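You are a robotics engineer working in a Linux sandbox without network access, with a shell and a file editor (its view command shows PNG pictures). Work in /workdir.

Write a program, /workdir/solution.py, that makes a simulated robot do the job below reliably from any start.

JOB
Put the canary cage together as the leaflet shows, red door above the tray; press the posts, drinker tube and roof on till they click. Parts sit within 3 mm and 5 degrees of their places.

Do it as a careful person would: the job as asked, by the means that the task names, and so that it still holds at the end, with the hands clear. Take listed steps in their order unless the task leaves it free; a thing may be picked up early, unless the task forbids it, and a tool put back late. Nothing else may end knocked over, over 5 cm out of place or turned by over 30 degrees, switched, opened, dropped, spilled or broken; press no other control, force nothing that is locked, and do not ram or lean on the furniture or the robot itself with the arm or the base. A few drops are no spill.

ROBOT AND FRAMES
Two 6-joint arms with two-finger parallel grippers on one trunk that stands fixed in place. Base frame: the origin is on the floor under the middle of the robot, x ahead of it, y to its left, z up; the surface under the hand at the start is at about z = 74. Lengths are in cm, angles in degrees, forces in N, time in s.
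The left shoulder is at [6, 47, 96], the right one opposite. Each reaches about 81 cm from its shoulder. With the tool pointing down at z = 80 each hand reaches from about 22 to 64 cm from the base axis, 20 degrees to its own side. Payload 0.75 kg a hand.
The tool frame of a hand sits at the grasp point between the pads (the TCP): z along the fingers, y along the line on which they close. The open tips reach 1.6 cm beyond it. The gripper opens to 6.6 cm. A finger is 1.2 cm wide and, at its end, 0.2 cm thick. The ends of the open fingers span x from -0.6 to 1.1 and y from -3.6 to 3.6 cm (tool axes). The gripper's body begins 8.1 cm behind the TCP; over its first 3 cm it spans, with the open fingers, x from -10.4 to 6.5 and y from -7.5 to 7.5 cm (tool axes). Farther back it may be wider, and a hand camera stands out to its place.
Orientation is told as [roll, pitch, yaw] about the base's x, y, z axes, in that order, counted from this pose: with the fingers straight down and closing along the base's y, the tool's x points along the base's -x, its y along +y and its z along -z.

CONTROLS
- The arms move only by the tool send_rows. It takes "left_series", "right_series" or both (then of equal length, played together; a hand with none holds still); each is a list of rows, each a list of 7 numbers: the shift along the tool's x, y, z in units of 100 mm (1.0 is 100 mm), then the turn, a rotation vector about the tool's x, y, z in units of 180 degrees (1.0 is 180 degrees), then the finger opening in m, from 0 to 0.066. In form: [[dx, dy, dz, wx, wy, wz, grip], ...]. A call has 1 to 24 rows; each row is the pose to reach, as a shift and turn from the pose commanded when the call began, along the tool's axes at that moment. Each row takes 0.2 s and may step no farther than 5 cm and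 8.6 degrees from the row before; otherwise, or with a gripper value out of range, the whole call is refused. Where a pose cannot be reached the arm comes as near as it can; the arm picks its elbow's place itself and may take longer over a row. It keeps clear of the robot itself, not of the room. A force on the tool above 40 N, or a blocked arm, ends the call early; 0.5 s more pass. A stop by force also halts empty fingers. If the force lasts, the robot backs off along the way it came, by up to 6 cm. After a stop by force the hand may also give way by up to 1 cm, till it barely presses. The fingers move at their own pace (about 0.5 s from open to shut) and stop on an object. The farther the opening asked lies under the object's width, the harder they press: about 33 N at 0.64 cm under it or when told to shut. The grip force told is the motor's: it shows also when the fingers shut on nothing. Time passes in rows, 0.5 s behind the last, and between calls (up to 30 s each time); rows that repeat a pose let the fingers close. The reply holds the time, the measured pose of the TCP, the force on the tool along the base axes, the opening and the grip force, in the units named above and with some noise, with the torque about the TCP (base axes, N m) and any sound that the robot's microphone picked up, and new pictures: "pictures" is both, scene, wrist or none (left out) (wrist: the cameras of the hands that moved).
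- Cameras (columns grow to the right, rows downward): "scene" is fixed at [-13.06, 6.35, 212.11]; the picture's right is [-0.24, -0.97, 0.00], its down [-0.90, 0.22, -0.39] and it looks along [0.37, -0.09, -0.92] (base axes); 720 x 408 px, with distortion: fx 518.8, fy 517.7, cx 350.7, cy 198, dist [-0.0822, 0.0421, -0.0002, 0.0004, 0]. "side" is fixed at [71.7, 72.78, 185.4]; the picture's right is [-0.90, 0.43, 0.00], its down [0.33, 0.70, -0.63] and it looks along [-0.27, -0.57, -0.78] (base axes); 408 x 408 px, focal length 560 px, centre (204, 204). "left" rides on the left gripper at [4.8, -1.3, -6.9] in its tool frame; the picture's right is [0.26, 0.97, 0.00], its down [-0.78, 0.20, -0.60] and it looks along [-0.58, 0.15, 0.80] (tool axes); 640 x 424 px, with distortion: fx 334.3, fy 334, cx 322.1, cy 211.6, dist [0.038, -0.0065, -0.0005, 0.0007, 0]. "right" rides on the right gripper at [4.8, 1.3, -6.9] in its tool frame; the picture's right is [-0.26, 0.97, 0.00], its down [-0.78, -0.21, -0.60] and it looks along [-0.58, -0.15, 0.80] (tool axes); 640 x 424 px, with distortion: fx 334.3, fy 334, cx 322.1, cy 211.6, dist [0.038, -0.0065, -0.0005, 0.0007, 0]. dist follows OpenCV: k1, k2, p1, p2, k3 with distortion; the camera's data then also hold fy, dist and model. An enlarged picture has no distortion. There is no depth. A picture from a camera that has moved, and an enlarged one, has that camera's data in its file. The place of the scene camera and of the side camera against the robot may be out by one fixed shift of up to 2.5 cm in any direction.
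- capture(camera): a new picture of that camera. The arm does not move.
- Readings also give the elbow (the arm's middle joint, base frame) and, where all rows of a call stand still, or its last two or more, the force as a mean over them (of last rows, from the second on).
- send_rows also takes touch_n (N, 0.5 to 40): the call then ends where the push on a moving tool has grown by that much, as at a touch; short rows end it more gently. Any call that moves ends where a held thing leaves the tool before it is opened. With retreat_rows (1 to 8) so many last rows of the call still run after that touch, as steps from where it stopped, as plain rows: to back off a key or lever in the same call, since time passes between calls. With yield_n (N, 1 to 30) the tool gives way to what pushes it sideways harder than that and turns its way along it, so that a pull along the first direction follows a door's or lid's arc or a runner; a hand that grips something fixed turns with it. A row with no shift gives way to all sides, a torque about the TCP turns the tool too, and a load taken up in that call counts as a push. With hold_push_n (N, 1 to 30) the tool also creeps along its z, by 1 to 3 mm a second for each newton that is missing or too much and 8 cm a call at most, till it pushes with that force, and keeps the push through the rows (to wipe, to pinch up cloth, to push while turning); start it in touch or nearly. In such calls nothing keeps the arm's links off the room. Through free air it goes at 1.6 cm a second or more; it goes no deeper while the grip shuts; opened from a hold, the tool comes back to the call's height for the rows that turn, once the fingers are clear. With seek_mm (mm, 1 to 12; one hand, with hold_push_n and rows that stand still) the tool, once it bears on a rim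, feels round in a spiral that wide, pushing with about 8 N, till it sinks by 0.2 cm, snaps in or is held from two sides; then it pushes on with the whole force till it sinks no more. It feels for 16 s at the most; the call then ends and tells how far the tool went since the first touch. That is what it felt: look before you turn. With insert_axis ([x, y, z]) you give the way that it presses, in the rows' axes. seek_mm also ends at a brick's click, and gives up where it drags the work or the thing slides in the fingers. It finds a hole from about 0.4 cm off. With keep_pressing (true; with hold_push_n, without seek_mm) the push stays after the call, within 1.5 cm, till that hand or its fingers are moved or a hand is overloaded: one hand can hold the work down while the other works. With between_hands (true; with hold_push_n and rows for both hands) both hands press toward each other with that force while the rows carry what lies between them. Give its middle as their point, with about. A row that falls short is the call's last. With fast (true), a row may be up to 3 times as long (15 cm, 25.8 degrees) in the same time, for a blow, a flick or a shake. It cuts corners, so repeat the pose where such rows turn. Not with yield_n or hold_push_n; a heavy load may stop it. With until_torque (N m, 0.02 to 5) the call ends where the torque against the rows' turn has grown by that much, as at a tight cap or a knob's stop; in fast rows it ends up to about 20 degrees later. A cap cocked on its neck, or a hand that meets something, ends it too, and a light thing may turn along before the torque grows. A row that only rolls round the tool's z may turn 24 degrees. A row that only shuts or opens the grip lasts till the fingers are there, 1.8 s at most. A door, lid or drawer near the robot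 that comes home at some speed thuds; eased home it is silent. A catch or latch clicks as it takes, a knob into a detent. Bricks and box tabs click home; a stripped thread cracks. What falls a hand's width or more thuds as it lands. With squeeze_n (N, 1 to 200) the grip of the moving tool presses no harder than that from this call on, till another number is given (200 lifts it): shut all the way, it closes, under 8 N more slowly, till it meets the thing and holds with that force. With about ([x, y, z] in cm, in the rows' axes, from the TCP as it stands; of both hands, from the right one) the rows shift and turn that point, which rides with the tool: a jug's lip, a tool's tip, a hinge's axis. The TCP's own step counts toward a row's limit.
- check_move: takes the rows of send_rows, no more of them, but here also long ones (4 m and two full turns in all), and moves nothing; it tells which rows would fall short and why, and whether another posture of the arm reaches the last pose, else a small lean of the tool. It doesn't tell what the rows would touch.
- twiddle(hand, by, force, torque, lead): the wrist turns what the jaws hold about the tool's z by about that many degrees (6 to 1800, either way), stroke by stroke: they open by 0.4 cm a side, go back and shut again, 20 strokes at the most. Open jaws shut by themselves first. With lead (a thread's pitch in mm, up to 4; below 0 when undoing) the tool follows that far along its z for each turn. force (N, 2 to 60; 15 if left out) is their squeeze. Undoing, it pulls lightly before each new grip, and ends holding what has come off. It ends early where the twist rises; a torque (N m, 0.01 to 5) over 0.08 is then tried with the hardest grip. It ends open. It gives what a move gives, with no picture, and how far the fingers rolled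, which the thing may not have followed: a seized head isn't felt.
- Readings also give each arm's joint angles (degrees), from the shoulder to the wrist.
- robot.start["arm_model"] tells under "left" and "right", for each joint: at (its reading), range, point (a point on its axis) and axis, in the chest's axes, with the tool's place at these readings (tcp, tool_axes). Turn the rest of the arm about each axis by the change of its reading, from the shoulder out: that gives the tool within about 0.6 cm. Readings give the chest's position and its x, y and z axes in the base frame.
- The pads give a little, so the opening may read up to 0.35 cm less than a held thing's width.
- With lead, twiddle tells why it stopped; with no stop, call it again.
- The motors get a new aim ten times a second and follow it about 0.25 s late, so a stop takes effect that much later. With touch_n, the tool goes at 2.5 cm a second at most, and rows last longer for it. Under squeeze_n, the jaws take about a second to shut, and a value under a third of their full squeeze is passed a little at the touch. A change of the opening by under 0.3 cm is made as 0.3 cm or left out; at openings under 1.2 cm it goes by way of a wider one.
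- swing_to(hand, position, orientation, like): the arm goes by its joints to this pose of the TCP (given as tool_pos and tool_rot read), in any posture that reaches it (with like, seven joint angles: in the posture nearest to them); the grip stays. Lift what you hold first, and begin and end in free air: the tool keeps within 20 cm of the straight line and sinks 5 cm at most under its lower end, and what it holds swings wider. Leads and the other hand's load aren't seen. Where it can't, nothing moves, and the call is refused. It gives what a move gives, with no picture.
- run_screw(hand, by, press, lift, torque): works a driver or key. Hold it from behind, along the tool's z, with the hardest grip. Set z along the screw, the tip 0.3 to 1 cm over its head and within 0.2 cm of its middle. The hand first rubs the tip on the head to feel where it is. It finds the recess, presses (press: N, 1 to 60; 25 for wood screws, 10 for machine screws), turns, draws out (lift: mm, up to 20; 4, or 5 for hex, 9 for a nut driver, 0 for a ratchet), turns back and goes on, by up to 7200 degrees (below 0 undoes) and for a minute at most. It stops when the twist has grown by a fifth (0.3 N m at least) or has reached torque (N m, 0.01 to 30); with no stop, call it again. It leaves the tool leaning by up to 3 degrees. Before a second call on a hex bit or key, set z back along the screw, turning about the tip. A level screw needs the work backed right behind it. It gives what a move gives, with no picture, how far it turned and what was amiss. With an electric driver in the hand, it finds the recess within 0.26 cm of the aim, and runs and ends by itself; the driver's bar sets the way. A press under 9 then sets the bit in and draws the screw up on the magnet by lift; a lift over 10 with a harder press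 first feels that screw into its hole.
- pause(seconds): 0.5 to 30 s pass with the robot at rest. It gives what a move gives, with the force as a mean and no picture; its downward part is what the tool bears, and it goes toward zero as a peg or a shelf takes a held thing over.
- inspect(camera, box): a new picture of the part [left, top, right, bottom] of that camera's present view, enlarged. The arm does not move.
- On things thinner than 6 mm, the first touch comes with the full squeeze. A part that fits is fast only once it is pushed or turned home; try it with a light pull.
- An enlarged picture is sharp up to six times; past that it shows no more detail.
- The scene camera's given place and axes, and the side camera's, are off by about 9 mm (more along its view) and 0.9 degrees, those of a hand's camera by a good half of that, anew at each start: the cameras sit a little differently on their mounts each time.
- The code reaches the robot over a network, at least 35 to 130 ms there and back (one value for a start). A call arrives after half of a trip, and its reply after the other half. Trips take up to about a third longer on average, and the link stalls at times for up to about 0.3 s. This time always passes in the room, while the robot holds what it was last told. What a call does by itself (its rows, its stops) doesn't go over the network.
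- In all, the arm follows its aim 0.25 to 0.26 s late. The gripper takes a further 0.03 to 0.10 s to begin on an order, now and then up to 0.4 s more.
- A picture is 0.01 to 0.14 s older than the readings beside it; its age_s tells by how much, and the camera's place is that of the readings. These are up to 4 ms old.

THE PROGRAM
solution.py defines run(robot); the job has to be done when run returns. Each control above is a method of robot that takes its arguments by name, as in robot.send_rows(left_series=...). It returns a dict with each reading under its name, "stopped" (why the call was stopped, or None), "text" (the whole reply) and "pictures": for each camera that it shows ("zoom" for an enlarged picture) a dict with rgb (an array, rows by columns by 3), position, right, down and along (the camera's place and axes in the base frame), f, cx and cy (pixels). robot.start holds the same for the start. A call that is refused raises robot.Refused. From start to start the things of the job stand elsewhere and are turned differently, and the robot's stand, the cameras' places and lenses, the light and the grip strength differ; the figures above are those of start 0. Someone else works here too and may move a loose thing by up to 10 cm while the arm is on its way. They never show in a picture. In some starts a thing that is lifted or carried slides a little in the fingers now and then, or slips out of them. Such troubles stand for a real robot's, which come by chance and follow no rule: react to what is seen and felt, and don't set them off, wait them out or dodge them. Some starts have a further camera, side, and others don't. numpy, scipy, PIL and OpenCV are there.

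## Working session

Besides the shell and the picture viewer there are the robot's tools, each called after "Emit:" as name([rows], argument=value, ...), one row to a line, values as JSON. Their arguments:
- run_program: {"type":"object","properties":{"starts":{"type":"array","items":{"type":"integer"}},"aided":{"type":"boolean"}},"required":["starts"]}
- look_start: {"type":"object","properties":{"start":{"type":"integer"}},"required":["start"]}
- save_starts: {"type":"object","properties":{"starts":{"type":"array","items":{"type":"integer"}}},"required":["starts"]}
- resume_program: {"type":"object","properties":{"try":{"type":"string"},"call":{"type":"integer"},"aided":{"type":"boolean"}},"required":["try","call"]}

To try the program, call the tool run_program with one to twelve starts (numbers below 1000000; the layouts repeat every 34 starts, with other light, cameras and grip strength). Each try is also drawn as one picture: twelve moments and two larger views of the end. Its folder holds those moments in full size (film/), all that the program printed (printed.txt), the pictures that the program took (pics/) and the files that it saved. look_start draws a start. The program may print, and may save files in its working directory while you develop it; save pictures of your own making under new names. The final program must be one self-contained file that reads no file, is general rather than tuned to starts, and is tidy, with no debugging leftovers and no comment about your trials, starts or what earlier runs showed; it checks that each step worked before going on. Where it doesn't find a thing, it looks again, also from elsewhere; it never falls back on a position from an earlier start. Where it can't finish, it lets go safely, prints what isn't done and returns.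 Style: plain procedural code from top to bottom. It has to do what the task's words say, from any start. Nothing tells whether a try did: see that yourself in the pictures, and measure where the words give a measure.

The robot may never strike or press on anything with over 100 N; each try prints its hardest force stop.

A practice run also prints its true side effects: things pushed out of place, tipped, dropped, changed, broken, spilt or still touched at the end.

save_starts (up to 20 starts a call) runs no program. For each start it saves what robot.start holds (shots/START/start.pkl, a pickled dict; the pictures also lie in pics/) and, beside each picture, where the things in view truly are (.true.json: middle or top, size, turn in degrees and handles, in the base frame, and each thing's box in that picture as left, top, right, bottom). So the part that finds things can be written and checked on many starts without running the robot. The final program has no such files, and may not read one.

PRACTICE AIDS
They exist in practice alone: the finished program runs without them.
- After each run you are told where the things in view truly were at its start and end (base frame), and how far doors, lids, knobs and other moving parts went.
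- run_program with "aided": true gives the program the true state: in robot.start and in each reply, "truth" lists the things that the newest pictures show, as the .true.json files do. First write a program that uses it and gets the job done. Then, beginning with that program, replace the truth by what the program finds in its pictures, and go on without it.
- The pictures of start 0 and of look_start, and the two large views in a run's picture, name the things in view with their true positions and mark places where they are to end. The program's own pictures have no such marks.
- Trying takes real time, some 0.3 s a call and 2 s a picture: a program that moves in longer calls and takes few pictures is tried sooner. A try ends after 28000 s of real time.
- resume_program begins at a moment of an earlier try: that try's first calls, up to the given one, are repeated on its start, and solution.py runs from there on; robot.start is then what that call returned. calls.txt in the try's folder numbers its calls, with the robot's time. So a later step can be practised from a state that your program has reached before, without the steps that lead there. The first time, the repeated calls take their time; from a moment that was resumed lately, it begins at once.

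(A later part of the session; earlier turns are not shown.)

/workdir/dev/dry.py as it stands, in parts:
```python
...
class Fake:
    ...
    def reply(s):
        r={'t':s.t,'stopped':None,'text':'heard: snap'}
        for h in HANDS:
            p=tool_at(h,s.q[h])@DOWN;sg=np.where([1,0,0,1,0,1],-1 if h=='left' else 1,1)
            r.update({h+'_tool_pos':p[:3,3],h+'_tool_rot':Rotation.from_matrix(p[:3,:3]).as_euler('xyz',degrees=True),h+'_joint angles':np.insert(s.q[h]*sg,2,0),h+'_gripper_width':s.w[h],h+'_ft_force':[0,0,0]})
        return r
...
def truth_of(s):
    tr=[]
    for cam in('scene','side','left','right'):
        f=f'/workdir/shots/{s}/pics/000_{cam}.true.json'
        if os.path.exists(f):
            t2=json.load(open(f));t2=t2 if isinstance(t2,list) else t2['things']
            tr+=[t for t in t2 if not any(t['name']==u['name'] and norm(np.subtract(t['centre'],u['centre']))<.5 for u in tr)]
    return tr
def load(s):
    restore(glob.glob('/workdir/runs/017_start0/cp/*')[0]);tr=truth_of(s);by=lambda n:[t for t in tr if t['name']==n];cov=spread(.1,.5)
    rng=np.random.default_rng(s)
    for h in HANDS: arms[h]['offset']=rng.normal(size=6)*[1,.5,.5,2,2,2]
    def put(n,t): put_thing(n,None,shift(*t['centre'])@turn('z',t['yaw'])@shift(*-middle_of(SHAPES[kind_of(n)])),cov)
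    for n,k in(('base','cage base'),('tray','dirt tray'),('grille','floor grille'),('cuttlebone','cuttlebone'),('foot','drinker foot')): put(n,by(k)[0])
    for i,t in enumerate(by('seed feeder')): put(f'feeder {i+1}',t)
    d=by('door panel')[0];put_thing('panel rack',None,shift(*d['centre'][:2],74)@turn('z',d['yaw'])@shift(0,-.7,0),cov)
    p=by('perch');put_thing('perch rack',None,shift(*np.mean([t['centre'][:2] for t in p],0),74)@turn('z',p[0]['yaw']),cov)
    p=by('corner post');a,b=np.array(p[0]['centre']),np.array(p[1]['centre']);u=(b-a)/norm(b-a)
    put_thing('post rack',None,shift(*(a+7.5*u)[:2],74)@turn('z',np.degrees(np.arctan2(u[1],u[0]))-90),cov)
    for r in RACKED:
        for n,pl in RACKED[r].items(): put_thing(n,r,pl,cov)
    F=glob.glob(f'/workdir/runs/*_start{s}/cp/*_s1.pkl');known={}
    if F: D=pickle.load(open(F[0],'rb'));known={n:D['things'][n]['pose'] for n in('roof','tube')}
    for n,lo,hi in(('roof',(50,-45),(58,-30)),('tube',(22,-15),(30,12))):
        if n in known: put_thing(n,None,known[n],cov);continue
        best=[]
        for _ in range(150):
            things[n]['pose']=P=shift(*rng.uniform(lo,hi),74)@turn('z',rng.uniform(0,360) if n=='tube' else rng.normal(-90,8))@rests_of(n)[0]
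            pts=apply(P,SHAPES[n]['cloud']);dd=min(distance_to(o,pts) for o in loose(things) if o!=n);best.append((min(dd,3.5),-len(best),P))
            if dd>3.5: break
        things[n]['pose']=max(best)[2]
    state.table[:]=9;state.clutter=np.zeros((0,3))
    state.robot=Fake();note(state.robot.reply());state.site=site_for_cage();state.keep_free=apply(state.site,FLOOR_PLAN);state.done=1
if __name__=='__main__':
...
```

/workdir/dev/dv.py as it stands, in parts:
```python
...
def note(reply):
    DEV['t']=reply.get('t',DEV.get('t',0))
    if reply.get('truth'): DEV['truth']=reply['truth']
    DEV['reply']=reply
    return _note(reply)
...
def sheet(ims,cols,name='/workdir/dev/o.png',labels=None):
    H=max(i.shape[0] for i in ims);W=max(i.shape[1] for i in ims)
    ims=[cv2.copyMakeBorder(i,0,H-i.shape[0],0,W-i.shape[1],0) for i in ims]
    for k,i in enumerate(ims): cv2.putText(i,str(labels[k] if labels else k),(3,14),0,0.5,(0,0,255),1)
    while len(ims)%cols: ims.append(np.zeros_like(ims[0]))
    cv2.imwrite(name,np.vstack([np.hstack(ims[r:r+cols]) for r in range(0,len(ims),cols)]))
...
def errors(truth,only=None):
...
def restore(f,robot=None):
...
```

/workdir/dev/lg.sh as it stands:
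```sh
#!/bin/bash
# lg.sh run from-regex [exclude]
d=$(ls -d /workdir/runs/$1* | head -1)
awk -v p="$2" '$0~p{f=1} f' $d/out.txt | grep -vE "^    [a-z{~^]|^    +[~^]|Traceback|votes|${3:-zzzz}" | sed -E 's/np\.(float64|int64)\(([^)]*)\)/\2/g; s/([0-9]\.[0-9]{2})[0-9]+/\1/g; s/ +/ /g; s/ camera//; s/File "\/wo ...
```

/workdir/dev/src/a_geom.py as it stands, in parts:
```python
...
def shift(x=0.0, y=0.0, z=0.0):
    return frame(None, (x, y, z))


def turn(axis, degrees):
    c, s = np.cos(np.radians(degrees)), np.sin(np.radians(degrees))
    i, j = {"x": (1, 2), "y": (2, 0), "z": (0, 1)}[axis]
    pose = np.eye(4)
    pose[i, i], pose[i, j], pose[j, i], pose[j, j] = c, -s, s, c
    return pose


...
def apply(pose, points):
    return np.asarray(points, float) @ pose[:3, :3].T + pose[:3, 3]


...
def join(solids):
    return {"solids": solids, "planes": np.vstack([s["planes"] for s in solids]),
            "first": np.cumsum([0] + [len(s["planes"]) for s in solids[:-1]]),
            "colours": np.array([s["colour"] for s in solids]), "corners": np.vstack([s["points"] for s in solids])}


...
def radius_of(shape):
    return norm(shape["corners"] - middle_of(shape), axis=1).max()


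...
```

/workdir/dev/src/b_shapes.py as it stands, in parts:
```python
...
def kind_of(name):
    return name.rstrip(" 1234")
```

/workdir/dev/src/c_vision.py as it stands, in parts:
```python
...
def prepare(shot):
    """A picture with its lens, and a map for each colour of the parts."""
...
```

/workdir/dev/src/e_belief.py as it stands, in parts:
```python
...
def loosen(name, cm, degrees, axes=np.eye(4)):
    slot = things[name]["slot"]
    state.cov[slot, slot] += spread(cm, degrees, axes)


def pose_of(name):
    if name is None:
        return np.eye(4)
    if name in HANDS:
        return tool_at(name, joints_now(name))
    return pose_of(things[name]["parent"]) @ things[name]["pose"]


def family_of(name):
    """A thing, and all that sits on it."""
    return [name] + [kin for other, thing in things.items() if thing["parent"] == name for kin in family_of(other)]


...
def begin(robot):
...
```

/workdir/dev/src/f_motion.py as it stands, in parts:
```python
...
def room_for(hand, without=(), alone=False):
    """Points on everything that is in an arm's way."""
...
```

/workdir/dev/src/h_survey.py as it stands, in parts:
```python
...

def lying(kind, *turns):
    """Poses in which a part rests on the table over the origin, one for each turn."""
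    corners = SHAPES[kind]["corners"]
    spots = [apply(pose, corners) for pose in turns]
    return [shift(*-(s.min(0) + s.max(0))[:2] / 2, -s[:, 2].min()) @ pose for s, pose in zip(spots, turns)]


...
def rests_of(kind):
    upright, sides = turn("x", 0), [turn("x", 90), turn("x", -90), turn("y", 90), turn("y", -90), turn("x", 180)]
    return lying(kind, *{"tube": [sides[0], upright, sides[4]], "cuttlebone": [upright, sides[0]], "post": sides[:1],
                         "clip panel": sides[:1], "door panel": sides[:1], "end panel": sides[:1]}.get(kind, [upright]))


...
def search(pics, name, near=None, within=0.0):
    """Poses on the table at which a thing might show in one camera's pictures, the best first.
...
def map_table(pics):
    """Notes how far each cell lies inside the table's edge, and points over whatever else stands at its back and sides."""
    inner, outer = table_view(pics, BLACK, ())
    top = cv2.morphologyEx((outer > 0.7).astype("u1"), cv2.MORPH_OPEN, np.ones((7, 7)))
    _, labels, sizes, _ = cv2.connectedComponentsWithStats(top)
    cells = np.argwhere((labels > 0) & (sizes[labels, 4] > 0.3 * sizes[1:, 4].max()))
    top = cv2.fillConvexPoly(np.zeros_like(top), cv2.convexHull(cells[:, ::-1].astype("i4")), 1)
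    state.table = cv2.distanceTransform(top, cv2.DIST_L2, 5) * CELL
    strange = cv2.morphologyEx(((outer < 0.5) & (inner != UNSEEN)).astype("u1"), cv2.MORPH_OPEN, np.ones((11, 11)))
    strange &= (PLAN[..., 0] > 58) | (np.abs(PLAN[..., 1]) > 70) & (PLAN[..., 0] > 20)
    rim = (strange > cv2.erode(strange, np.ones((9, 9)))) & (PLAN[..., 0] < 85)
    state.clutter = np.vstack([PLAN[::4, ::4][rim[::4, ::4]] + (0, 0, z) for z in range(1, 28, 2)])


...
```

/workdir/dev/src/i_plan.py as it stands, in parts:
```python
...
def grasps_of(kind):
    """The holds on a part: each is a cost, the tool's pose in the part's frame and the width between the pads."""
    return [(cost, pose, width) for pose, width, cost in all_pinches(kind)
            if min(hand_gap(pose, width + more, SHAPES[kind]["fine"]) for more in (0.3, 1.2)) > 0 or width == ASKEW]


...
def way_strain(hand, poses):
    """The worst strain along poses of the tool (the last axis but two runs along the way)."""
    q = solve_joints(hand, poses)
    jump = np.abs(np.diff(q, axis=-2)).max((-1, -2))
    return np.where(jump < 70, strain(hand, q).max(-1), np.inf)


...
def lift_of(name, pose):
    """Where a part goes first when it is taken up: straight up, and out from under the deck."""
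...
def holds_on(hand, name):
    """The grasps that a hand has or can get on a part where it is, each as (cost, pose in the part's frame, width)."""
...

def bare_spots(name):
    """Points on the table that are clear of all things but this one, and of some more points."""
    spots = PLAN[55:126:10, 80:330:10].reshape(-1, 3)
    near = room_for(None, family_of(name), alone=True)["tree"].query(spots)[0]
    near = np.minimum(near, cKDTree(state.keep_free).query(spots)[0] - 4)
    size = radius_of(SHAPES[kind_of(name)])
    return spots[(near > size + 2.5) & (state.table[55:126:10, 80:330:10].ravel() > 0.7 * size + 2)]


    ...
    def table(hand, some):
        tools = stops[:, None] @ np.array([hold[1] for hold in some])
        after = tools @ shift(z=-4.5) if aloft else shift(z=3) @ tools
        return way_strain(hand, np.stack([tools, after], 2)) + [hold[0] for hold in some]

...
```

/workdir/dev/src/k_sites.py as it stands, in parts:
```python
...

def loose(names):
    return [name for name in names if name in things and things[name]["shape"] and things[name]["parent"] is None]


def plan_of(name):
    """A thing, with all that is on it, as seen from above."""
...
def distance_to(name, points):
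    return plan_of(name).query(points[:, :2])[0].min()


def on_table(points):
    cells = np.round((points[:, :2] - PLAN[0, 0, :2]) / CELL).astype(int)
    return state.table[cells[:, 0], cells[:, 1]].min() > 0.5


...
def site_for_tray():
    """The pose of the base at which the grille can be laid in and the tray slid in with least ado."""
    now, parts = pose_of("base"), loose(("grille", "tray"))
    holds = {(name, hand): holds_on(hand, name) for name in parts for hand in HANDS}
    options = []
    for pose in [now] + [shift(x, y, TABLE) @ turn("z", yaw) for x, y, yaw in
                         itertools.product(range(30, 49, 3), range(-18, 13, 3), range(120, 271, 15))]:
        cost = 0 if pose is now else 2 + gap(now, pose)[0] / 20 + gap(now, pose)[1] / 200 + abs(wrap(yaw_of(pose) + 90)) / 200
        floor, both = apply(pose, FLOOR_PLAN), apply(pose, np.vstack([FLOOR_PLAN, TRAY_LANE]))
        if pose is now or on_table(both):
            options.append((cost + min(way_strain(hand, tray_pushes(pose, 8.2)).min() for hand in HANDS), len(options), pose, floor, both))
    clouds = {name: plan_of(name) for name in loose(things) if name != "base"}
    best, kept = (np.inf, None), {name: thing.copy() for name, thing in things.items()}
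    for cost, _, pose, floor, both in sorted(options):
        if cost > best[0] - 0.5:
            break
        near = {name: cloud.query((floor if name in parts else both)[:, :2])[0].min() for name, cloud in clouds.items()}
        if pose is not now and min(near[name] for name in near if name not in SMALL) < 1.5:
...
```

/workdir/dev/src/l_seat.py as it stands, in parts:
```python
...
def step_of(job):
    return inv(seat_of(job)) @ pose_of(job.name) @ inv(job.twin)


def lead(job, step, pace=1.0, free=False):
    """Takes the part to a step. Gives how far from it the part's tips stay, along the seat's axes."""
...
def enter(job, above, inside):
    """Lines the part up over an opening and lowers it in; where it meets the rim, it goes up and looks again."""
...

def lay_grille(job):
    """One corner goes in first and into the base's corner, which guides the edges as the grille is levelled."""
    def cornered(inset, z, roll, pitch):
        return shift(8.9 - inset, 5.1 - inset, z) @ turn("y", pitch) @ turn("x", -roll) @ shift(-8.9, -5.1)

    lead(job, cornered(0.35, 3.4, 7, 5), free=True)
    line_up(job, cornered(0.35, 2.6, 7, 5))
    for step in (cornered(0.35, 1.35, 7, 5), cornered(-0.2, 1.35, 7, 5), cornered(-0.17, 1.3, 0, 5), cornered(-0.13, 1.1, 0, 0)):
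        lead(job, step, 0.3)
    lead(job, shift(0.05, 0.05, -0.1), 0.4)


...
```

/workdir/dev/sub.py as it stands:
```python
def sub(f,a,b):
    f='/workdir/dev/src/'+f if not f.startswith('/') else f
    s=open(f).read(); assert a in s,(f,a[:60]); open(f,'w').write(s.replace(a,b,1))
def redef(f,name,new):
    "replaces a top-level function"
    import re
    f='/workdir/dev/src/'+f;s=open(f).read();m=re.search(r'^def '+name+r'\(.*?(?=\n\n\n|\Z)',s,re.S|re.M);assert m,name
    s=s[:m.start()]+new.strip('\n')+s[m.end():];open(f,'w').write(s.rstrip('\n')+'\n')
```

View /workdir/dev/o.png

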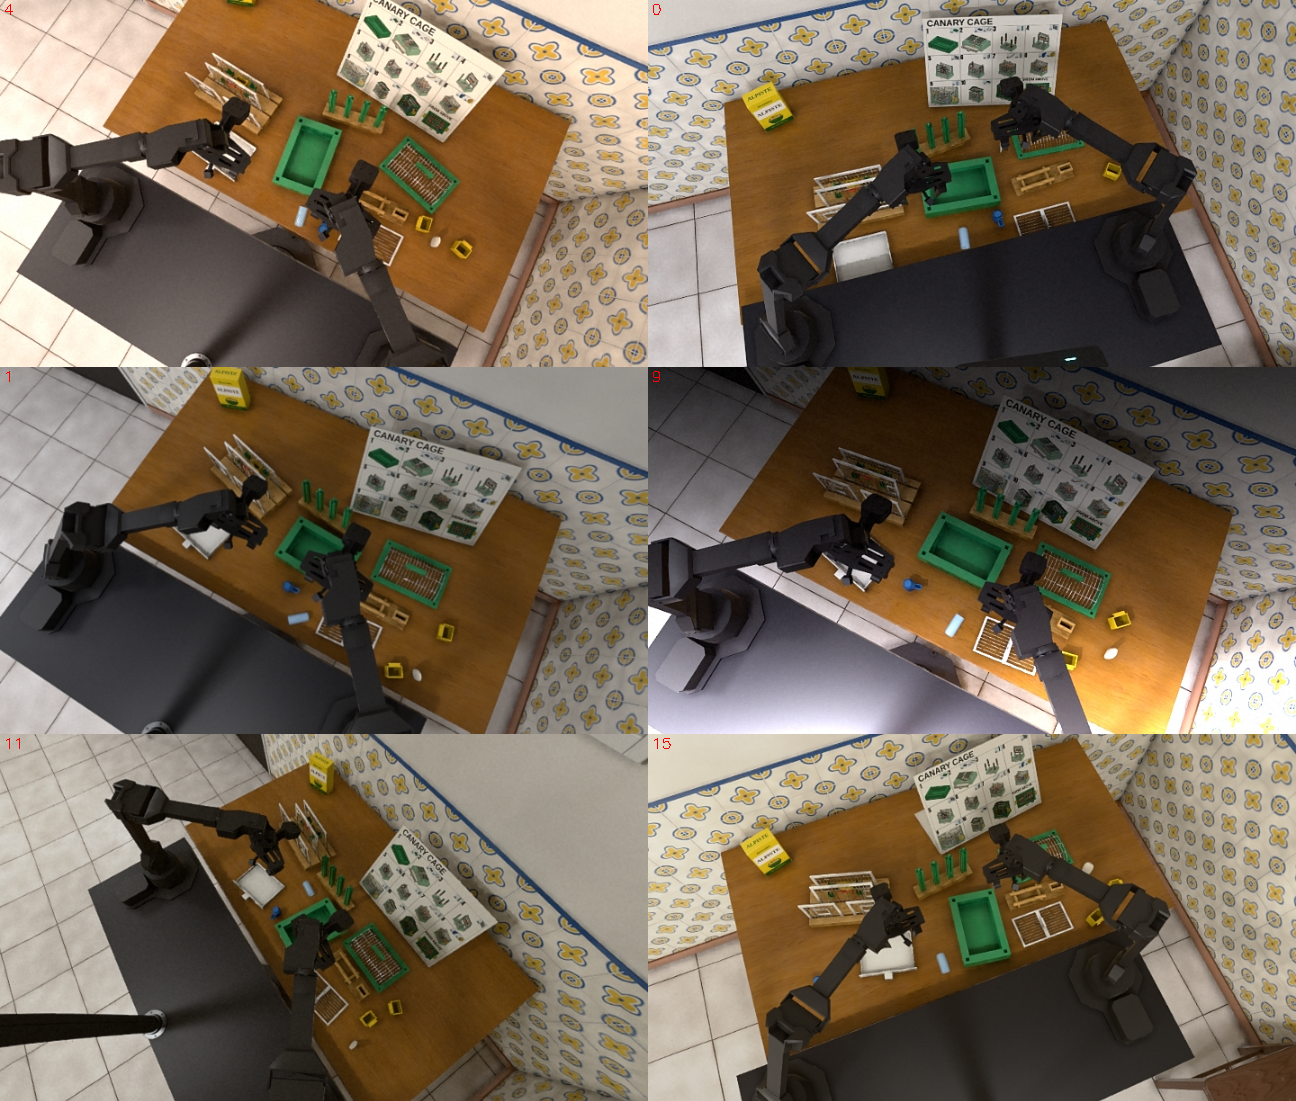

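```bash
cd /workdir/dev; cat > t2.py <<'E'
from dry import *
restore('/workdir/runs/026_start1/cp/00129.7_trouble.pkl');state.robot=Fake()
n='tube';print(pose_of(n))
for h in HANDS:
    every=grasps_of('tube');P=pose_of(n);G=np.array([g[1] for g in every])
    print(h,(way_strain(h,np.stack([P@G,lift_of(n,P)@G],1))<np.inf).sum(),[round(x[0],1) for x in holds_on(h,n)])
print(len(bare_spots(n)),bare_spots(n)[:,:2].tolist())
E
python t2.py; ./lg.sh 026_start2 "STEP 2" "settle|sight" | head -70
```

```text
[[  0.76   0.     0.65  23.27]
 [  0.65  -0.    -0.76 -14.3 ]
 [ -0.     1.    -0.    75.39]
 [  0.     0.     0.     1.  ]]
left 18 []
right 378 [np.float64(0.8), np.float64(0.8), np.float64(0.8), np.float64(0.9), np.float64(0.9), np.float64(2.1), np.float64(2.3), np.float64(2.3), np.float64(2.3), np.float64(2.3), np.float64(2.3), np.float64(2.4), np.float64(2.5), np.float64(2.5)]
5 [[26.0, 40.00000000000182], [38.0, 40.00000000000182], [42.0, 40.00000000000182], [46.0, 40.00000000000182], [50.0, 40.00000000000182]]
 118.8 STEP 2 grille
 118.8 plan grille {'cost': 0.62, 'hand': 'right', 'hold': 0.6, 'route': 1}
 128.9 measure grille doubt 0.15 {'grille': []}
 131.5 grip right grille width 0.48 of 0.56 off [-0.02 0.13 -0.06 0.19 -0.03 -0.08]
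 132.7 plan grille {'cost': 0.0, 'hand': 'right', 'hold': 0.0, 'route': 1}
 132.7 == checkpoint held grille cpu 63
 138.9 wider base: share 0.44 -> 0.42 d2 1
 140.8 lead [-0.26 -0.31 4.79] miss [ 0.19 -0.1 -0.02] force [ 6.8 7.8 -2. ] width 0.48 ERR [-0.08 0.12 -0.03] tilt 8
 140.8 measure grille doubt 0.09 {'grille': [True], 'base': [True]}
 143.1 lead [-0.26 -0.31 3.99] miss [ 0.17 -0.18 -0.06] force [-0.8 -1. 1.6] width 0.48 ERR [-0. 0.05 0.02] tilt 9
 146.3 lead [-0.26 -0.31 2.74] miss [-0.11 -0.08 0.14] force [-0.5 -0.8 1.9] width 0.48 ERR [0.02 0.05 0.08] tilt 9
 147.7 lead [0.29 0.24 2.74] miss [-0.16 -0.18 0.19] force [ 7.5 7.6 -3.1] width 0.48 ERR [ 0.03 -0. 0.02] tilt 9
 150.3 lead [0.2 0.17 2.08] miss [-0.24 -0.29 0.59] force [-4.8 -7.2 2.8] width 0.48 ERR [-0.04 -0. 0.06] tilt 5
 152.5 lead [0.13 0.13 1.1 ] miss [-0.11 -0.47 0.82] force [-6.2 -7.7 3.6] width 0.48 ERR [ 0.03 -0.02 0.02] tilt 1
 154.3 lead [ 0.05 0.05 -0.1 ] miss [-0.31 -0.7 1.38] force [-2.8 -1.1 7.8] width 0.48 ERR [-0.14 -0.22 -0.02] tilt 9
 156.9 wider grille: share 0.82 -> 0.64 d2 50
 156.9 measure grille doubt 0.13 {'grille': [True], 'base': [True]}
 156.9 seated? grille [True] off 2.06 [ -0.03 -0.57 1.01 -10.86 -0.21 0.2 ] ERR [-0.04 -0.06 -0.01] tilt 12
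 168.7 measure grille doubt 0.06 {'grille': [True, True, True], 'base': [True, True, True]}
 168.7 seated? grille [True, True, True] off 2.18 [ -0.02 -0.57 1.08 -11.85 0. 0.04] ERR [-0.03 -0.04 0.06] tilt 12
 168.7 == checkpoint trouble cpu 75
grille: the grille is not in its place; trying again
 176.9 plan grille {'cost': 0.51, 'hand': 'right', 'hold': 0.5, 'route': 0}
 184.6 measure grille doubt 0.14 {'grille': []}
 187.2 grip right grille width 0.48 of 0.56 off [-0.1 0.04 -0.09 0.2 -0.11 0.16]
 188.3 plan grille {'cost': 0.0, 'hand': 'right', 'hold': 0.0, 'route': 0}
 188.3 == checkpoint held grille cpu 77
 193.2 lead [-0.26 -0.31 4.79] miss [ 0.06 0.09 -0.15] force [ 6.3 8.2 -2.9] width 0.48 ERR [-0.01 0.02 0.03] tilt 8
 193.2 wider base: share 0.50 -> 0.50 d2 0
 193.2 measure grille doubt 0.08 {'grille': [True], 'base': [True]}
 195.8 lead [-0.26 -0.31 3.99] miss [-0.01 -0.05 0.29] force [1.1 0.3 2. ] width 0.48 ERR [ 0.02 -0.01 0.07] tilt 9
 198.2 lead [-0.26 -0.31 2.74] miss [ 0.15 0.06 -0.11] force [-2.6 -1.8 2. ] width 0.48 ERR [ 0.07 -0.01 0.03] tilt 8
 199.4 lead [0.29 0.24 2.74] miss [ 0.06 0.12 -0.45] force [ 7.3 8. -5.1] width 0.48 ERR [0.23 0.28 0.08] tilt 8
 201.8 lead [0.2 0.17 2.08] miss [-0.1 0.23 -0.19] force [-5.7 -7.6 0.4] width 0.48 ERR [0.3 0.51 0.08] tilt 5
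 203.8 lead [0.13 0.13 1.1 ] miss [-0.22 -0.11 0.44] force [-6.3 -7. 4.4] width 0.52 ERR [0.12 0.13 0.04] tilt 3
 205.4 lead [ 0.05 0.05 -0.1 ] miss [-0.45 -0.41 1.11] force [-2.1 -1.4 6.3] width 0.55 ERR [-0.17 -0.23 0.01] tilt 6
 208.1 wider grille: share 0.30 -> 0.52 d2 8
 208.1 measure grille doubt 0.14 {'grille': [True], 'base': [True]}
 208.1 seated? grille [True] off 2.02 [-0.81 0.01 -0.11 0.31 10.61 0.38] ERR [-0.31 0.02 -0.03] tilt 14
 217.2 measure grille doubt 0.07 {'grille': [True, True, True], 'base': [True, True, True]}
 217.2 seated? grille [True, True, True] off 2.33 [-0.52 0.03 -0.04 -0.14 13.86 0.03] ERR [0.05 0.04 0.03] tilt 14
 217.2 == checkpoint trouble cpu 88
grille: the grille is not in its place; trying again
 226.2 plan grille {'cost': 0.51, 'hand': 'left', 'hold': 0.5, 'route': 0}
 233.1 measure grille doubt 0.30 {'grille': [True]}
 238.8 grip left grille width 0.48 of 0.56 off [ 0.15 -0.03 -0.03 0.11 0.26 0.3 ]
 240.0 plan grille {'cost': 0.0, 'hand': 'left', 'hold': 0.0, 'route': 0}
 240.0 == checkpoint held grille cpu 92
 243.1 wider base: share 0.47 -> 0.44 d2 1
 244.8 lead [-0.26 -0.31 4.79] miss [-0.05 -0.14 -0.12] force [-6.3 9.4 0.1] width 0.48 ERR [ 0.07 -0.01 0.06] tilt 9
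 244.8 wider base: share 0.42 -> 0.41 d2 1
 244.8 measure grille doubt 0.08 {'grille': [True, True], 'base': [False, True]}
 248.8 lead [-0.26 -0.31 3.99] miss [ 0.03 -0.08 0.06] force [ 0.5 -1.3 2.5] width 0.48 ERR [0.05 0.05 0.14] tilt 9
 250.4 lead [-0.26 -0.31 2.74] miss [ 0.04 -0.1 -0.27] force [-2.1 3. 1.1] width 0.48 ERR [0.06 0.04 0.06] tilt 9
 251.6 lead [0.29 0.24 2.74] miss [-0.23 -0.15 0.11] force [-3.4 5.5 -1.8] width 0.48 ERR [0.06 0.03 0.04] tilt 9
 254.3 lead [0.2 0.17 2.08] miss [-0.12 -0.05 -0.29] force [ 7.1 -9.4 -3.2] width 0.48 ERR [-0.01 0.03 0.08] tilt 5
 256.3 lead [0.13 0.13 1.1 ] miss [-0.02 -0.01 -0.16] force [-7.1 8.1 -0.1] width 0.48 ERR [0.01 0.02 0.14] tilt 0
 257.5 lead [ 0.05 0.05 -0.1 ] miss [-0.06 0.06 0.21] force [ 1.4 -2.1 4.9] width 0.48 ERR [-0.01 0.1 0.11] tilt 0
 260.1 measure grille doubt 0.10 {'grille': [True], 'base': [True]}
 260.1 seated? grille [True] off 0.17 [ 0.11 -0.05 0.04 0.01 0.14 0.23] ERR [ 0.01 -0.05 0.04] tilt 0
 260.1 == checkpoint s3 cpu 98
 260.1 errors base 0.1,-0.4,-0.0/-0 tray 0.0,-0.3,0.0/0 gril 0.1,-0.4,0.0/-0 door 0.1,-0.4,0.0/-0 clip 0.1,-0.4,0.0/-0 end 0.2,-0.4,0.0/-0 end 0.1,-0.4,0.0/-0 perc -0.0,-
 260.1 STEP 3 tray
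 260.1 plan tray {'cost': 1.45, 'hand': 'left', 'hold': 1.4, 'route': 0}
 267.9 measure tray doubt 0.13 {'tray': [True]}
 272.8 grip left tray width 0.59 of 0.60 off [ 0.11 -0.14 0.06 0.05 0.17 -0.06]
 274.0 plan tray {'cost': 0.0, 'hand': 'left', 'hold': 0.0, 'route': 0}
 274.0 == checkpoint held tray cpu 101
 280.1 lead [ 0. -13.6 0.9] miss [-0.15 -0.01 -0. ] force [-3.6 3.8 0.9] width 0.59 ERR [ 0. -0.1 -0.05] tilt 1
 286.6 measure tray doubt 0.07 {'tray': [True, True], 'base': [True, True]}
```

```bash
cd /workdir/dev; cat sub.py; cat > e.py <<'E'
from sub import *
sub('h_survey','''    cells = np.argwhere((labels > 0) & (sizes[labels, 4] > 0.3 * sizes[1:, 4].max()))
''','''    cells = np.argwhere((labels > 0) & (sizes[labels, 4] > 0.3 * sizes[1:, 4].max()))
    cells = np.vstack([cells, *(cells_of(apply(pose_of(name), things[name]["shape"]["corners"])) for name in loose(things))])
''')
sub('h_survey','''def lying(kind''','''def cells_of(points):
    return np.round((points[:, :2] - PLAN[0, 0, :2]) / CELL).astype(int)


def loose(names):
    return [name for name in names if name in things and things[name]["shape"] and things[name]["parent"] is None]


def lying(kind''')
sub('k_sites','''def loose(names):
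    return [name for name in names if name in things and things[name]["shape"] and things[name]["parent"] is None]


''','')
sub('k_sites','''    cells = np.round((points[:, :2] - PLAN[0, 0, :2]) / CELL).astype(int)
    return state.table[cells[:, 0], cells[:, 1]].min() > 0.5''','''    return state.table[tuple(cells_of(points).T)].min() > 0.5''')
sub('k_sites','''        if pose is now or on_table(both):''','''        if pose is now or on_table(np.vstack([floor, apply(pose, [(0, -13, 0)])])):''')
redef('i_plan','bare_spots','''def bare_spots(name):
    """Points on the table that are clear of all things but this one, and of the room that has to stay free."""
    spots = PLAN[55:140:5, 55:350:5].reshape(-1, 3)
    near = room_for(None, family_of(name), alone=True)["tree"].query(spots)[0]
    near = np.minimum(near, cKDTree(state.keep_free).query(spots)[0] - 4)
    size = radius_of(SHAPES[kind_of(name)])
    return spots[(near > size + 2) & (state.table[tuple(cells_of(spots).T)] > 0.7 * size + 2)]
''')
redef('l_seat','lay_grille','''def lay_grille(job):
    """The grille goes down tilted, one corner first and into the base's corner; the walls then guide its edges."""
    def cornered(inset, z):
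        return shift(8.9 - inset, 5.1 - inset, z) @ turn("y", 5) @ turn("x", -8.5) @ shift(-8.9, -5.1)

    lead(job, cornered(0.8, 3.4), free=True)
    enter(job, cornered(0.52, 2.7), cornered(-0.6, 0.05))
    loosen("base", (0.3, 0.3, 0), (0, 0, 1))
    lead(job, shift(*step_of(job)[:2, 3], -0.1), 0.4)
''')
sub('dry.py',"    state.table[:]=9;state.clutter=np.zeros((0,3))\n","    state.table,state.clutter=TB\n")
sub('dry.py',"""def load(s):
""","""def load(s):
    F=sorted(glob.glob(f'/workdir/runs/02[6-9]_start{s}/cp/*_s1.pkl')+glob.glob(f'/workdir/runs/0[3-9]?_start{s}/cp/*_s1.pkl'))
    if F:
        restore(F[-1]);state.robot=Fake();note(state.robot.reply())
        top=(state.table>0).astype('u1');cells=np.vstack([np.argwhere(top),*(cells_of(apply(pose_of(n),things[n]['shape']['corners'])) for n in loose(things))])
        state.table=cv2.distanceTransform(cv2.fillConvexPoly(top,cv2.convexHull(cells[:,::-1].astype('i4')),1),cv2.DIST_L2,5)*CELL
        return
    st=pickle.load(open(f'/workdir/shots/{s}/start.pkl','rb'));begin(SimpleNamespace(start=st));pic={**prepare(st['pictures']['scene']),'camera':'scene camera'}
    seen={n:search([pic],n) for n in('roof','tube')};map_table([pic]);TB=state.table,state.clutter
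""")
sub('dry.py',"""        best=[]
        for _ in range(150):
            things[n]['pose']=P=shift(*rng.uniform(lo,hi),74)@turn('z',rng.uniform(0,360) if n=='tube' else rng.normal(-90,8))@rests_of(n)[0]
            pts=apply(P,SHAPES[n]['cloud']);dd=min(distance_to(o,pts) for o in loose(things) if o!=n);best.append((min(dd,3.5),-len(best),P))
            if dd>3.5: break
""","""        best=[];cand=[P for P in seen[n] if P[0,3]<66 and abs(P[1,3])<65][:2]
        for k in range(150):
            things[n]['pose']=P=cand[k] if k<len(cand) else shift(*rng.uniform(lo,hi),74)@turn('z',rng.uniform(0,360) if n=='tube' else rng.normal(-90,8))@rests_of(n)[0]
            pts=apply(P,SHAPES[n]['cloud']);dd=min(distance_to(o,pts) for o in loose(things) if o!=n);best.append((min(dd,3.5)+9*(k<len(cand) and dd>1),-len(best),P))
            if dd>3.5 or best[-1][0]>9: break
""")
sub('dry.py',"('tube',(22,-15),(30,12))","('tube',(by('floor grille')[0]['centre'][0]-4,-15),(by('floor grille')[0]['centre'][0]+4,12))")
sub('dry.py',"""    state.table,state.clutter=TB
""","""    top=(TB[0]>0).astype('u1');cells=np.vstack([np.argwhere(top),*(cells_of(apply(pose_of(n),things[n]['shape']['corners'])) for n in loose(things))])
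    state.table=cv2.distanceTransform(cv2.fillConvexPoly(top,cv2.convexHull(cells[:,::-1].astype('i4')),1),cv2.DIST_L2,5)*CELL;state.clutter=np.zeros((0,3))
""")
E
python e.py; cat > t.py <<'E'
from dry import *
ims=[];L=list(range(34))
for s in L:
    load(s)
    im=np.dstack([np.clip(state.table*25+60*(state.table>0),0,160).astype('u1')]*3)
    def dot(P,c):
        for i,j in cells_of(P):
            if 0<=i<im.shape[0] and 0<=j<im.shape[1]: im[i,j]=c
    dot(state.clutter,(0,0,255))
    for n,t in things.items():
        if t['shape']: dot(apply(pose_of(n),t['shape']['fine']),(0,255,0) if n in SMALL else (255,200,0))
    dot(apply(state.site,FLOOR_PLAN),(255,0,255))
    ims.append(cv2.resize(im[::-1,::-1][70:240,50:380],None,fx=.8,fy=.8,interpolation=cv2.INTER_AREA))
sheet(ims,5,labels=L)
E
time python t.py
```

```text
def sub(f,a,b):
    f='/workdir/dev/src/'+f if not f.startswith('/') else f
    s=open(f).read(); assert a in s,(f,a[:60]); open(f,'w').write(s.replace(a,b,1))
def redef(f,name,new):
    "replaces a top-level function"
    import re
    f='/workdir/dev/src/'+f;s=open(f).read();m=re.search(r'^def '+name+r'\(.*?(?=\n\n\n|\Z)',s,re.S|re.M);assert m,name
    s=s[:m.start()]+new.strip('\n')+s[m.end():];open(f,'w').write(s.rstrip('\n')+'\n')Traceback (most recent call last):
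  File "/workdir/dev/e.py", line 2, in <module>
    sub('h_survey','''    cells = np.argwhere((labels > 0) & (sizes[labels, 4] > 0.3 * sizes[1:, 4].max()))
    ~~~^^^^^^^^^^^^^^^^^^^^^^^^^^^^^^^^^^^^^^^^^^^^^^^^^^^^^^^^^^^^^^^^^^^^^^^^^^^^^^^^^^^^^^^^^^^^^^^^^^^^
    ''','''    cells = np.argwhere((labels > 0) & (sizes[labels, 4] > 0.3 * sizes[1:, 4].max()))
    ^^^^^^^^^^^^^^^^^^^^^^^^^^^^^^^^^^^^^^^^^^^^^^^^^^^^^^^^^^^^^^^^^^^^^^^^^^^^^^^^^^^^^^^^^^^^
        cells = np.vstack([cells, *(cells_of(apply(pose_of(name), things[name]["shape"]["corners"])) for name in loose(things))])
        ^^^^^^^^^^^^^^^^^^^^^^^^^^^^^^^^^^^^^^^^^^^^^^^^^^^^^^^^^^^^^^^^^^^^^^^^^^^^^^^^^^^^^^^^^^^^^^^^^^^^^^^^^^^^^^^^^^^^^^^^^
    ''')
    ^^^^
  File "/workdir/dev/sub.py", line 3, in sub
    s=open(f).read(); assert a in s,(f,a[:60]); open(f,'w').write(s.replace(a,b,1))
      ~~~~^^^
FileNotFoundError: [Errno 2] No such file or directory: '/workdir/dev/src/h_survey'
Traceback (most recent call last):
  File "/workdir/dev/t.py", line 9, in <module>
    dot(state.clutter,(0,0,255))
    ~~~^^^^^^^^^^^^^^^^^^^^^^^^^
  File "/workdir/dev/t.py", line 7, in dot
    for i,j in cells_of(P):
               ^^^^^^^^
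NameError: name 'cells_of' is not defined. Did you mean: 'lens_of'?

real	0m1.914s
user	0m2.364s
sys	0m0.158s
```

```bash
cd /workdir/dev; cat > sub.py <<'E'
def path(f):
    if f.startswith('/'): return f
    return '/workdir/dev/'+f if f[1]!='_' else '/workdir/dev/src/'+f.replace('.py','')+'.py'
def sub(f,a,b):
    f=path(f);s=open(f).read(); assert a in s,(f,a[:60]); open(f,'w').write(s.replace(a,b,1))
def redef(f,name,new):
    "replaces a top-level function"
    import re
    f=path(f);s=open(f).read();m=re.search(r'^def '+name+r'\(.*?(?=\n\n\n|\Z)',s,re.S|re.M);assert m,name
    s=s[:m.start()]+new.strip('\n')+s[m.end():];open(f,'w').write(s.rstrip('\n')+'\n')
E
python e.py; time python t.py
```

```text
real	0m59.598s
user	1m5.367s
sys	0m0.348s
```

View /workdir/dev/o.png

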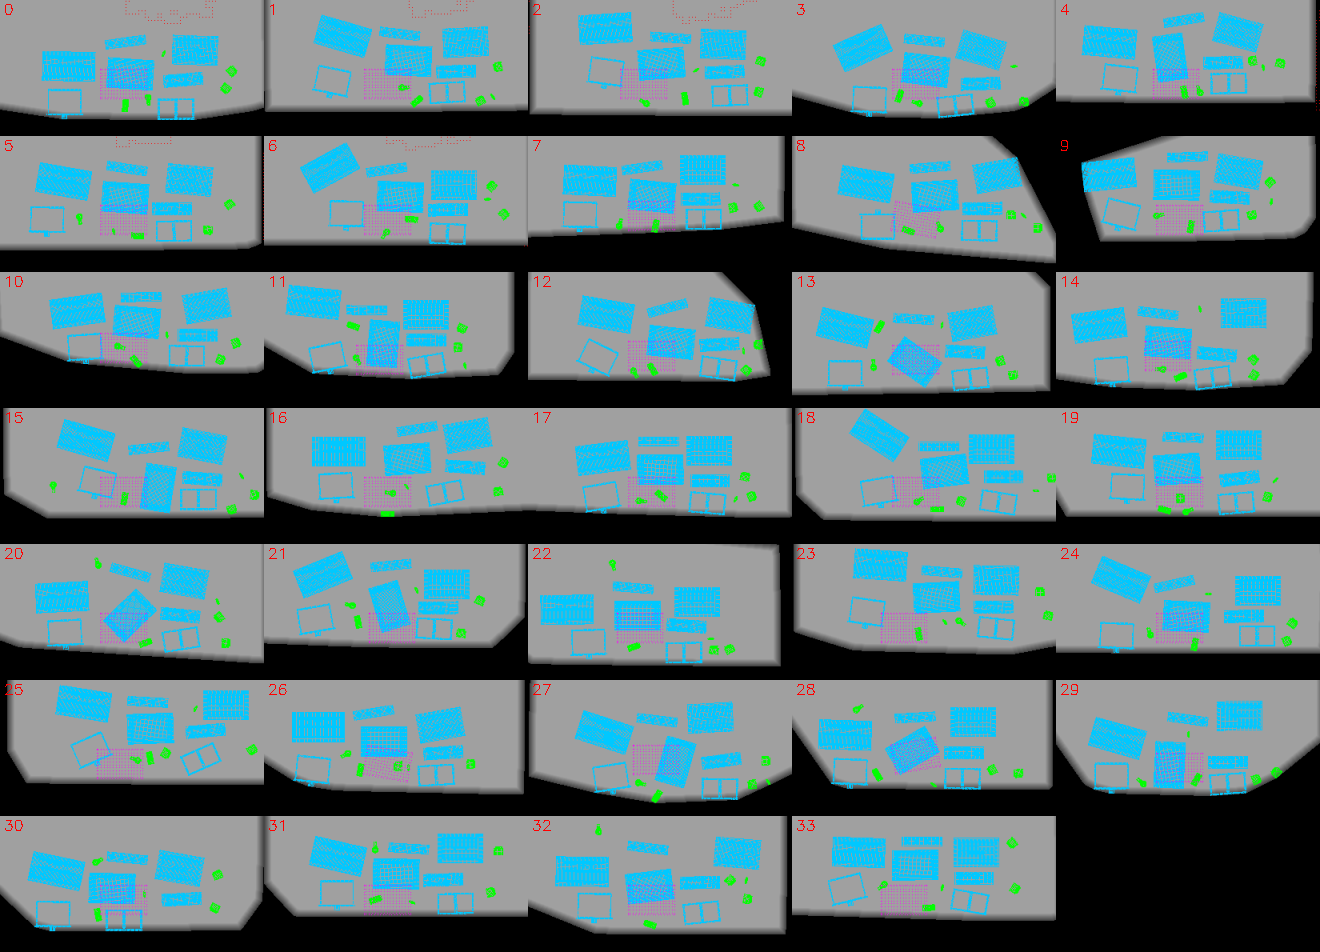

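```bash
cd /workdir/dev; cat dall.sh; cat > t2.py <<'E'
from dry import *
for s in (13,15,20,22,25,28,29,30,31,32):
    print(s,[(t['name'][:7],np.round(t['centre'][:2]).tolist()) for t in truth_of(s) if t['name'][:4] in('drin','cutt','seed')])
E
python t2.py; (setsid nohup python dry.py 0,4,1,12,13,14,15,16,17,18,19,20,21,2,3,5,6 > dry_a.txt 2>&1 &) ; (setsid nohup python dry.py 25,23,22,24,26,27,28,29,30,31,32,33,9,10,7,8,11 > dry_b.txt 2>&1 &)
```

```text
#!/bin/bash
# dall.sh a,b,c d,e,f : two dry runs side by side
python dry.py $1 > dry_a.txt 2>&1 & python dry.py $2 > dry_b.txt 2>&1; wait; cat dry_a.txt dry_b.txt | sort -n
13 [('cuttleb', [49.0, -15.0]), ('seed fe', [24.0, -51.0]), ('seed fe', [31.0, -44.0]), ('drinker', [29.0, 19.0])]
15 [('cuttleb', [42.0, -61.0]), ('seed fe', [25.0, -56.0]), ('seed fe', [32.0, -68.0]), ('drinker', [36.0, 33.0])]
20 [('cuttleb', [47.0, -49.0]), ('seed fe', [26.0, -53.0]), ('seed fe', [39.0, -50.0]), ('drinker', [66.0, 11.0])]
22 [('cuttleb', [28.0, -32.0]), ('seed fe', [23.0, -41.0]), ('seed fe', [23.0, -33.0]), ('drinker', [65.0, 17.0])]
25 [('cuttleb', [61.0, -38.0]), ('seed fe', [39.0, -23.0]), ('seed fe', [41.0, -66.0]), ('drinker', [36.0, -8.0])]
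28 [('cuttleb', [23.0, -11.0]), ('seed fe', [29.0, -53.0]), ('seed fe', [31.0, -40.0]), ('drinker', [62.0, 27.0])]
29 [('cuttleb', [49.0, -6.0]), ('seed fe', [26.0, -40.0]), ('seed fe', [30.0, -50.0]), ('drinker', [25.0, 17.0])]
30 [('cuttleb', [37.0, -12.0]), ('seed fe', [30.0, -48.0]), ('seed fe', [46.0, -49.0]), ('drinker', [53.0, 11.0])]
31 [('cuttleb', [33.0, -14.0]), ('seed fe', [38.0, -54.0]), ('seed fe', [58.0, -58.0]), ('drinker', [60.0, 4.0])]
32 [('cuttleb', [44.0, -49.0]), ('seed fe', [34.0, -50.0]), ('seed fe', [44.0, -41.0]), ('drinker', [69.0, 24.0])]
```

```bash
cd /workdir/dev; python -c "import pyflakes" ; python -c "import pycodestyle"; cat > build.py <<'E'
"build.py [out]: joins the source parts into one file without the dev calls"
import ast,glob,sys,re,builtins
HEAD='''"""Puts the canary cage together, in the order of the leaflet.

The parts are known by their shapes. They are found in the scene camera's pictures and then measured against the hands
and against each other by fitting their edges, with one Kalman filter for all poses and for the arms' own errors.
Each part is taken up, passed to another grasp if its seat can't be reached otherwise, lined up by sight and seated.
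A click or a look confirms each step, and a step that went wrong is tried again.
"""
'''
out=[]
for f in sorted(glob.glob('/workdir/dev/src/[a-z]_*.py')):
    s=open(f).read();L=s.split('\n');drop=set()
    for n in ast.walk(ast.parse(s)):
        if isinstance(n,ast.Expr) and isinstance(n.value,ast.Call) and getattr(n.value.func,'id','') in('log','show','checkpoint'):
            drop|=set(range(n.lineno-1,n.end_lineno))
    out.append('\n'.join(l for k,l in enumerate(L) if k not in drop).strip('\n'))
src=HEAD+'\n\n\n'.join(out)+'\n'
tree=ast.parse(src)
names=[n for n in ast.walk(tree) if isinstance(n,ast.Name)]
loads={n.id for n in names if isinstance(n.ctx,ast.Load)}
top={n.name for n in tree.body if isinstance(n,(ast.FunctionDef,ast.ClassDef))}|{t.id for n in tree.body if isinstance(n,ast.Assign) for x in n.targets for t in ast.walk(x) if isinstance(t,ast.Name)}
top|={(a.asname or a.name) for n in tree.body if isinstance(n,(ast.Import,ast.ImportFrom)) for a in n.names}
print('unused top:',top-loads-{'run'})
for fn in tree.body:
    if isinstance(fn,ast.FunctionDef):
        st={n.id for n in ast.walk(fn) if isinstance(n,ast.Name) and isinstance(n.ctx,ast.Store)}|{a.arg for n in ast.walk(fn) if isinstance(n,ast.arguments) for a in n.args+([n.kwarg] if n.kwarg else [])+([n.vararg] if n.vararg else [])}
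        st|={n.name for n in ast.walk(fn) if isinstance(n,(ast.FunctionDef,ast.ExceptHandler)) and n is not fn and n.name}
        ld={n.id for n in ast.walk(fn) if isinstance(n,ast.Name) and isinstance(n.ctx,ast.Load)}
        if st-ld-{'_'}: print('unused in',fn.name,st-ld-{'_'})
        if ld-st-top-set(dir(builtins)): print('UNDEFINED in',fn.name,ld-st-top-set(dir(builtins)))
open(sys.argv[1] if len(sys.argv)>1 else '/workdir/solution.py','w').write(src)
print(src.count('\n'),'lines, longest',max(map(len,src.split('\n'))))
E
python build.py /workdir/dev/built.py; cp /workdir/solution.py stub.py; cat stub.py; cat dry_a.txt dry_b.txt
```

```text
unused top: {'rays_of'}
2456 lines, longest 171
import sys
sys.path.insert(0, '/workdir/dev')
from dv import *
def run(robot):
    dev_run(robot, 99)
bash: line 187: setsid: command not found
bash: line 187: setsid: command not foundTraceback (most recent call last):
  File "<string>", line 1, in <module>
    import pyflakes
ModuleNotFoundError: No module named 'pyflakes'
Traceback (most recent call last):
  File "<string>", line 1, in <module>
    import pycodestyle
ModuleNotFoundError: No module named 'pycodestyle'
```

```bash
cd /workdir/dev; nohup python dry.py 0,4,1,12,13,14,15,16,17,18,19,20,21,2,3,5,6 > dry_a.txt 2>&1 &
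cd /workdir/dev; nohup python dry.py 25,23,22,32,28,24,26,27,29,30,31,33,9,10,7,8,11 > dry_b.txt 2>&1 &
cd /workdir/dev; for s in 2 5 6; do echo == $s; grep -E "STEP|trying again|seated\?|stopped|Traceback|share 0\.[0-3]" ../runs/026_start$s/out.txt | grep -v "wider\|STEP" | sed -E 's/ +/ /g' | cut -c1-150 | grep -v "sight" ; done
```

```text
== 2
 156.9 seated? grille [True] off 2.06 [ -0.03 -0.57 1.01 -10.86 -0.21 0.2 ] ERR [-0.04 -0.06 -0.01] tilt 12
 168.7 seated? grille [True, True, True] off 2.18 [ -0.02 -0.57 1.08 -11.85 0. 0.04] ERR [-0.03 -0.04 0.06] tilt 12
grille: the grille is not in its place; trying again
 208.1 seated? grille [True] off 2.02 [-0.81 0.01 -0.11 0.31 10.61 0.38] ERR [-0.31 0.02 -0.03] tilt 14
 217.2 seated? grille [True, True, True] off 2.33 [-0.52 0.03 -0.04 -0.14 13.86 0.03] ERR [0.05 0.04 0.03] tilt 14
grille: the grille is not in its place; trying again
 260.1 seated? grille [True] off 0.17 [ 0.11 -0.05 0.04 0.01 0.14 0.23] ERR [ 0.01 -0.05 0.04] tilt 0
 315.9 seated? tray [False, True] off 0.09 [-0.05 0.04 0.05 0.04 0.07 0.05] ERR [-0.04 0.04 -0.01] tilt 0
 656.5 seated? clip panel [True, True] off 0.11 [-0.06 -0.01 -0.05 0.11 0.09 -0.24] ERR [ 0.05 0.07 -0. ] tilt 0
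 703.1 seated? door panel [True, True] off 0.14 [ 0.07 0.05 0.05 -0.09 0.16 0.04] ERR [-0.02 -0.04 0.1 ] tilt 0
 791.9 seated? end panel 2 [True, True] off 0.08 [0.03 0.02 0.02 0.24 0.14 0.07] ERR [ 0. -0.04 0.07] tilt 0
 834.6 seated? end panel 1 [True, True] off 0.13 [ 0.08 -0.05 0.01 0.09 0.02 -0.21] ERR [-0.06 -0.01 0.06] tilt 0
 896.2 seated? perch 1 [True, True] off 0.14 [ 0.12 0.02 -0.02 0.24 -0.14 0.19] ERR [ 0.02 0.01 -0.03] tilt 0
 950.1 seated? perch 2 [True, True] off 0.12 [0.09 0.05 0.02 0.29 0.17 0.14] ERR [-0.01 -0.04 0.02] tilt 0
1017.1 seated? cuttlebone [True] off 0.44 [ 0.05 0.06 0.26 3.77 -0.65 -3.06] ERR [-0.05 -0.07 0.16] tilt 3
1082.1 seated? foot [True] off 0.15 [-0.03 0.1 -0.05 2.12 -0.34 -0.1 ] ERR [-0.02 -0.02 -0.01] tilt 2
1125.7 seated? feeder 2 [True] off 0.31 [-0.19 0.08 -0.18 1.4 -0.16 -0.17] ERR [-0.07 -0.01 -0.19] tilt 1
1156.6 seated? feeder 1 [True] off 0.33 [ 0.2 0.13 -0.15 2.09 -0.03 0.09] ERR [ 0.02 0.02 -0.14] tilt 2
== 5
 192.4 seated? grille [True] off 0.12 [ 0.08 0.04 0.05 -0.12 0.1 0.07] ERR [-0.02 0.04 0.05] tilt 0
 254.3 seated? tray [True] off 0.12 [-0.03 0.09 -0.01 -0.11 0.02 -0.12] ERR [ 0.09 0.11 -0.07] tilt 0
 553.7 seated? clip panel [True, True] off 0.11 [-0.05 0.05 -0.02 0.07 -0.18 -0.05] ERR [-0.02 0.02 0.02] tilt 0
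 609.1 seated? door panel [True, True] off 0.11 [ 0.03 -0.08 0.04 -0.13 -0.09 -0.14] ERR [ 0.03 -0.05 0.1 ] tilt 0
 655.6 seated? end panel 2 [True, True] off 0.10 [ 0.03 -0.09 0.02 0.03 -0.04 -0.05] ERR [-0.08 0.06 0.08] tilt 0
 730.7 seated? end panel 1 [True, True] off 0.09 [ 0.07 -0.02 0.03 -0.11 -0.1 0.36] ERR [0.02 0.02 0.07] tilt 0
 804.2 seated? perch 1 [True, True] off 0.17 [ 0.09 -0.13 0.03 -0.26 -0.38 0. ] ERR [-0.01 0.06 0.03] tilt 0
 856.3 seated? perch 2 [True, True] off 0.11 [ 0.05 -0.06 0.03 -0.56 0.06 -0.3 ] ERR [-0.04 0.08 0.03] tilt 30
 930.4 seated? cuttlebone [True] off 0.48 [ 0.1 0.08 0.25 4.57 -0.84 -1.48] ERR [0.08 0.04 0.14] tilt 3
 974.1 seated? foot [True] off 0.16 [-0.05 0.12 -0.04 2.2 -0.03 -0. ] ERR [0.03 0.04 0. ] tilt 2
1030.9 seated? feeder 1 [True] off 0.24 [ 0.05 0.14 -0.12 1.78 0.11 0.05] ERR [ 0.13 0.01 -0.11] tilt 1
1061.9 seated? feeder 2 [True] off 0.23 [ 0. 0.13 -0.11 1.54 -0.27 -0.25] ERR [-0.12 0.06 -0.13] tilt 1
== 6
 233.3 seated? grille [True] off 0.14 [-0.06 -0.08 0.04 0.1 0.13 0.1 ] ERR [0.04 0.02 0.04] tilt 0
 292.5 seated? tray [False, True] off 0.12 [-0.02 0.11 -0.01 0.17 0.04 0.04] ERR [-0.03 0.11 -0.07] tilt 0
 630.8 seated? clip panel [True, True] off 0.13 [ 0.11 -0.04 0.01 -0.36 -0.26 0.22] ERR [ 0.1 -0.05 0.05] tilt 0
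 673.8 seated? door panel [True, True] off 0.09 [-0. -0.06 0.06 -0.23 -0.06 0.15] ERR [-0.08 -0.03 0.11] tilt 0
 766.7 seated? end panel 2 [True, True] off 0.15 [ 0.03 0.01 -0.02 0.44 0.28 -0.01] ERR [ 0.04 -0.15 0.04] tilt 0
 816.9 seated? end panel 1 [True, True] off 0.10 [ 0.06 -0.01 0.04 0.13 -0.02 0.38] ERR [0.08 0.12 0.09] tilt 0
 878.6 seated? perch 1 [True, True] off 0.10 [-0.04 -0.02 0.05 -0.17 0.69 -0.14] ERR [-0.04 -0.07 0.05] tilt 4
 945.1 seated? perch 2 [True, True] off 0.08 [-0.01 0.04 0.05 0.12 -0.27 -0.24] ERR [ 0.09 -0. 0.05] tilt 3
1008.8 seated? cuttlebone [True, True] off 0.33 [ 0.03 0.13 0.27 0.62 -0.67 -1.02] ERR [ 0.13 -0.13 0.17] tilt 0
1050.2 seated? foot [True] off 0.14 [ 0.02 0.07 -0.06 2.09 -0.34 0.2 ] ERR [-0.08 -0.06 -0.03] tilt 2
1090.5 seated? feeder 1 [True] off 0.17 [-0.03 0.03 -0.11 1.04 -0.12 -0.14] ERR [-0.04 -0.15 -0.12] tilt 1
1149.6 seated? feeder 2 [True] off 0.23 [-0. 0.15 -0.1 1.86 0.05 0.16] ERR [ 0.14 0.06 -0.09] tilt 1
```

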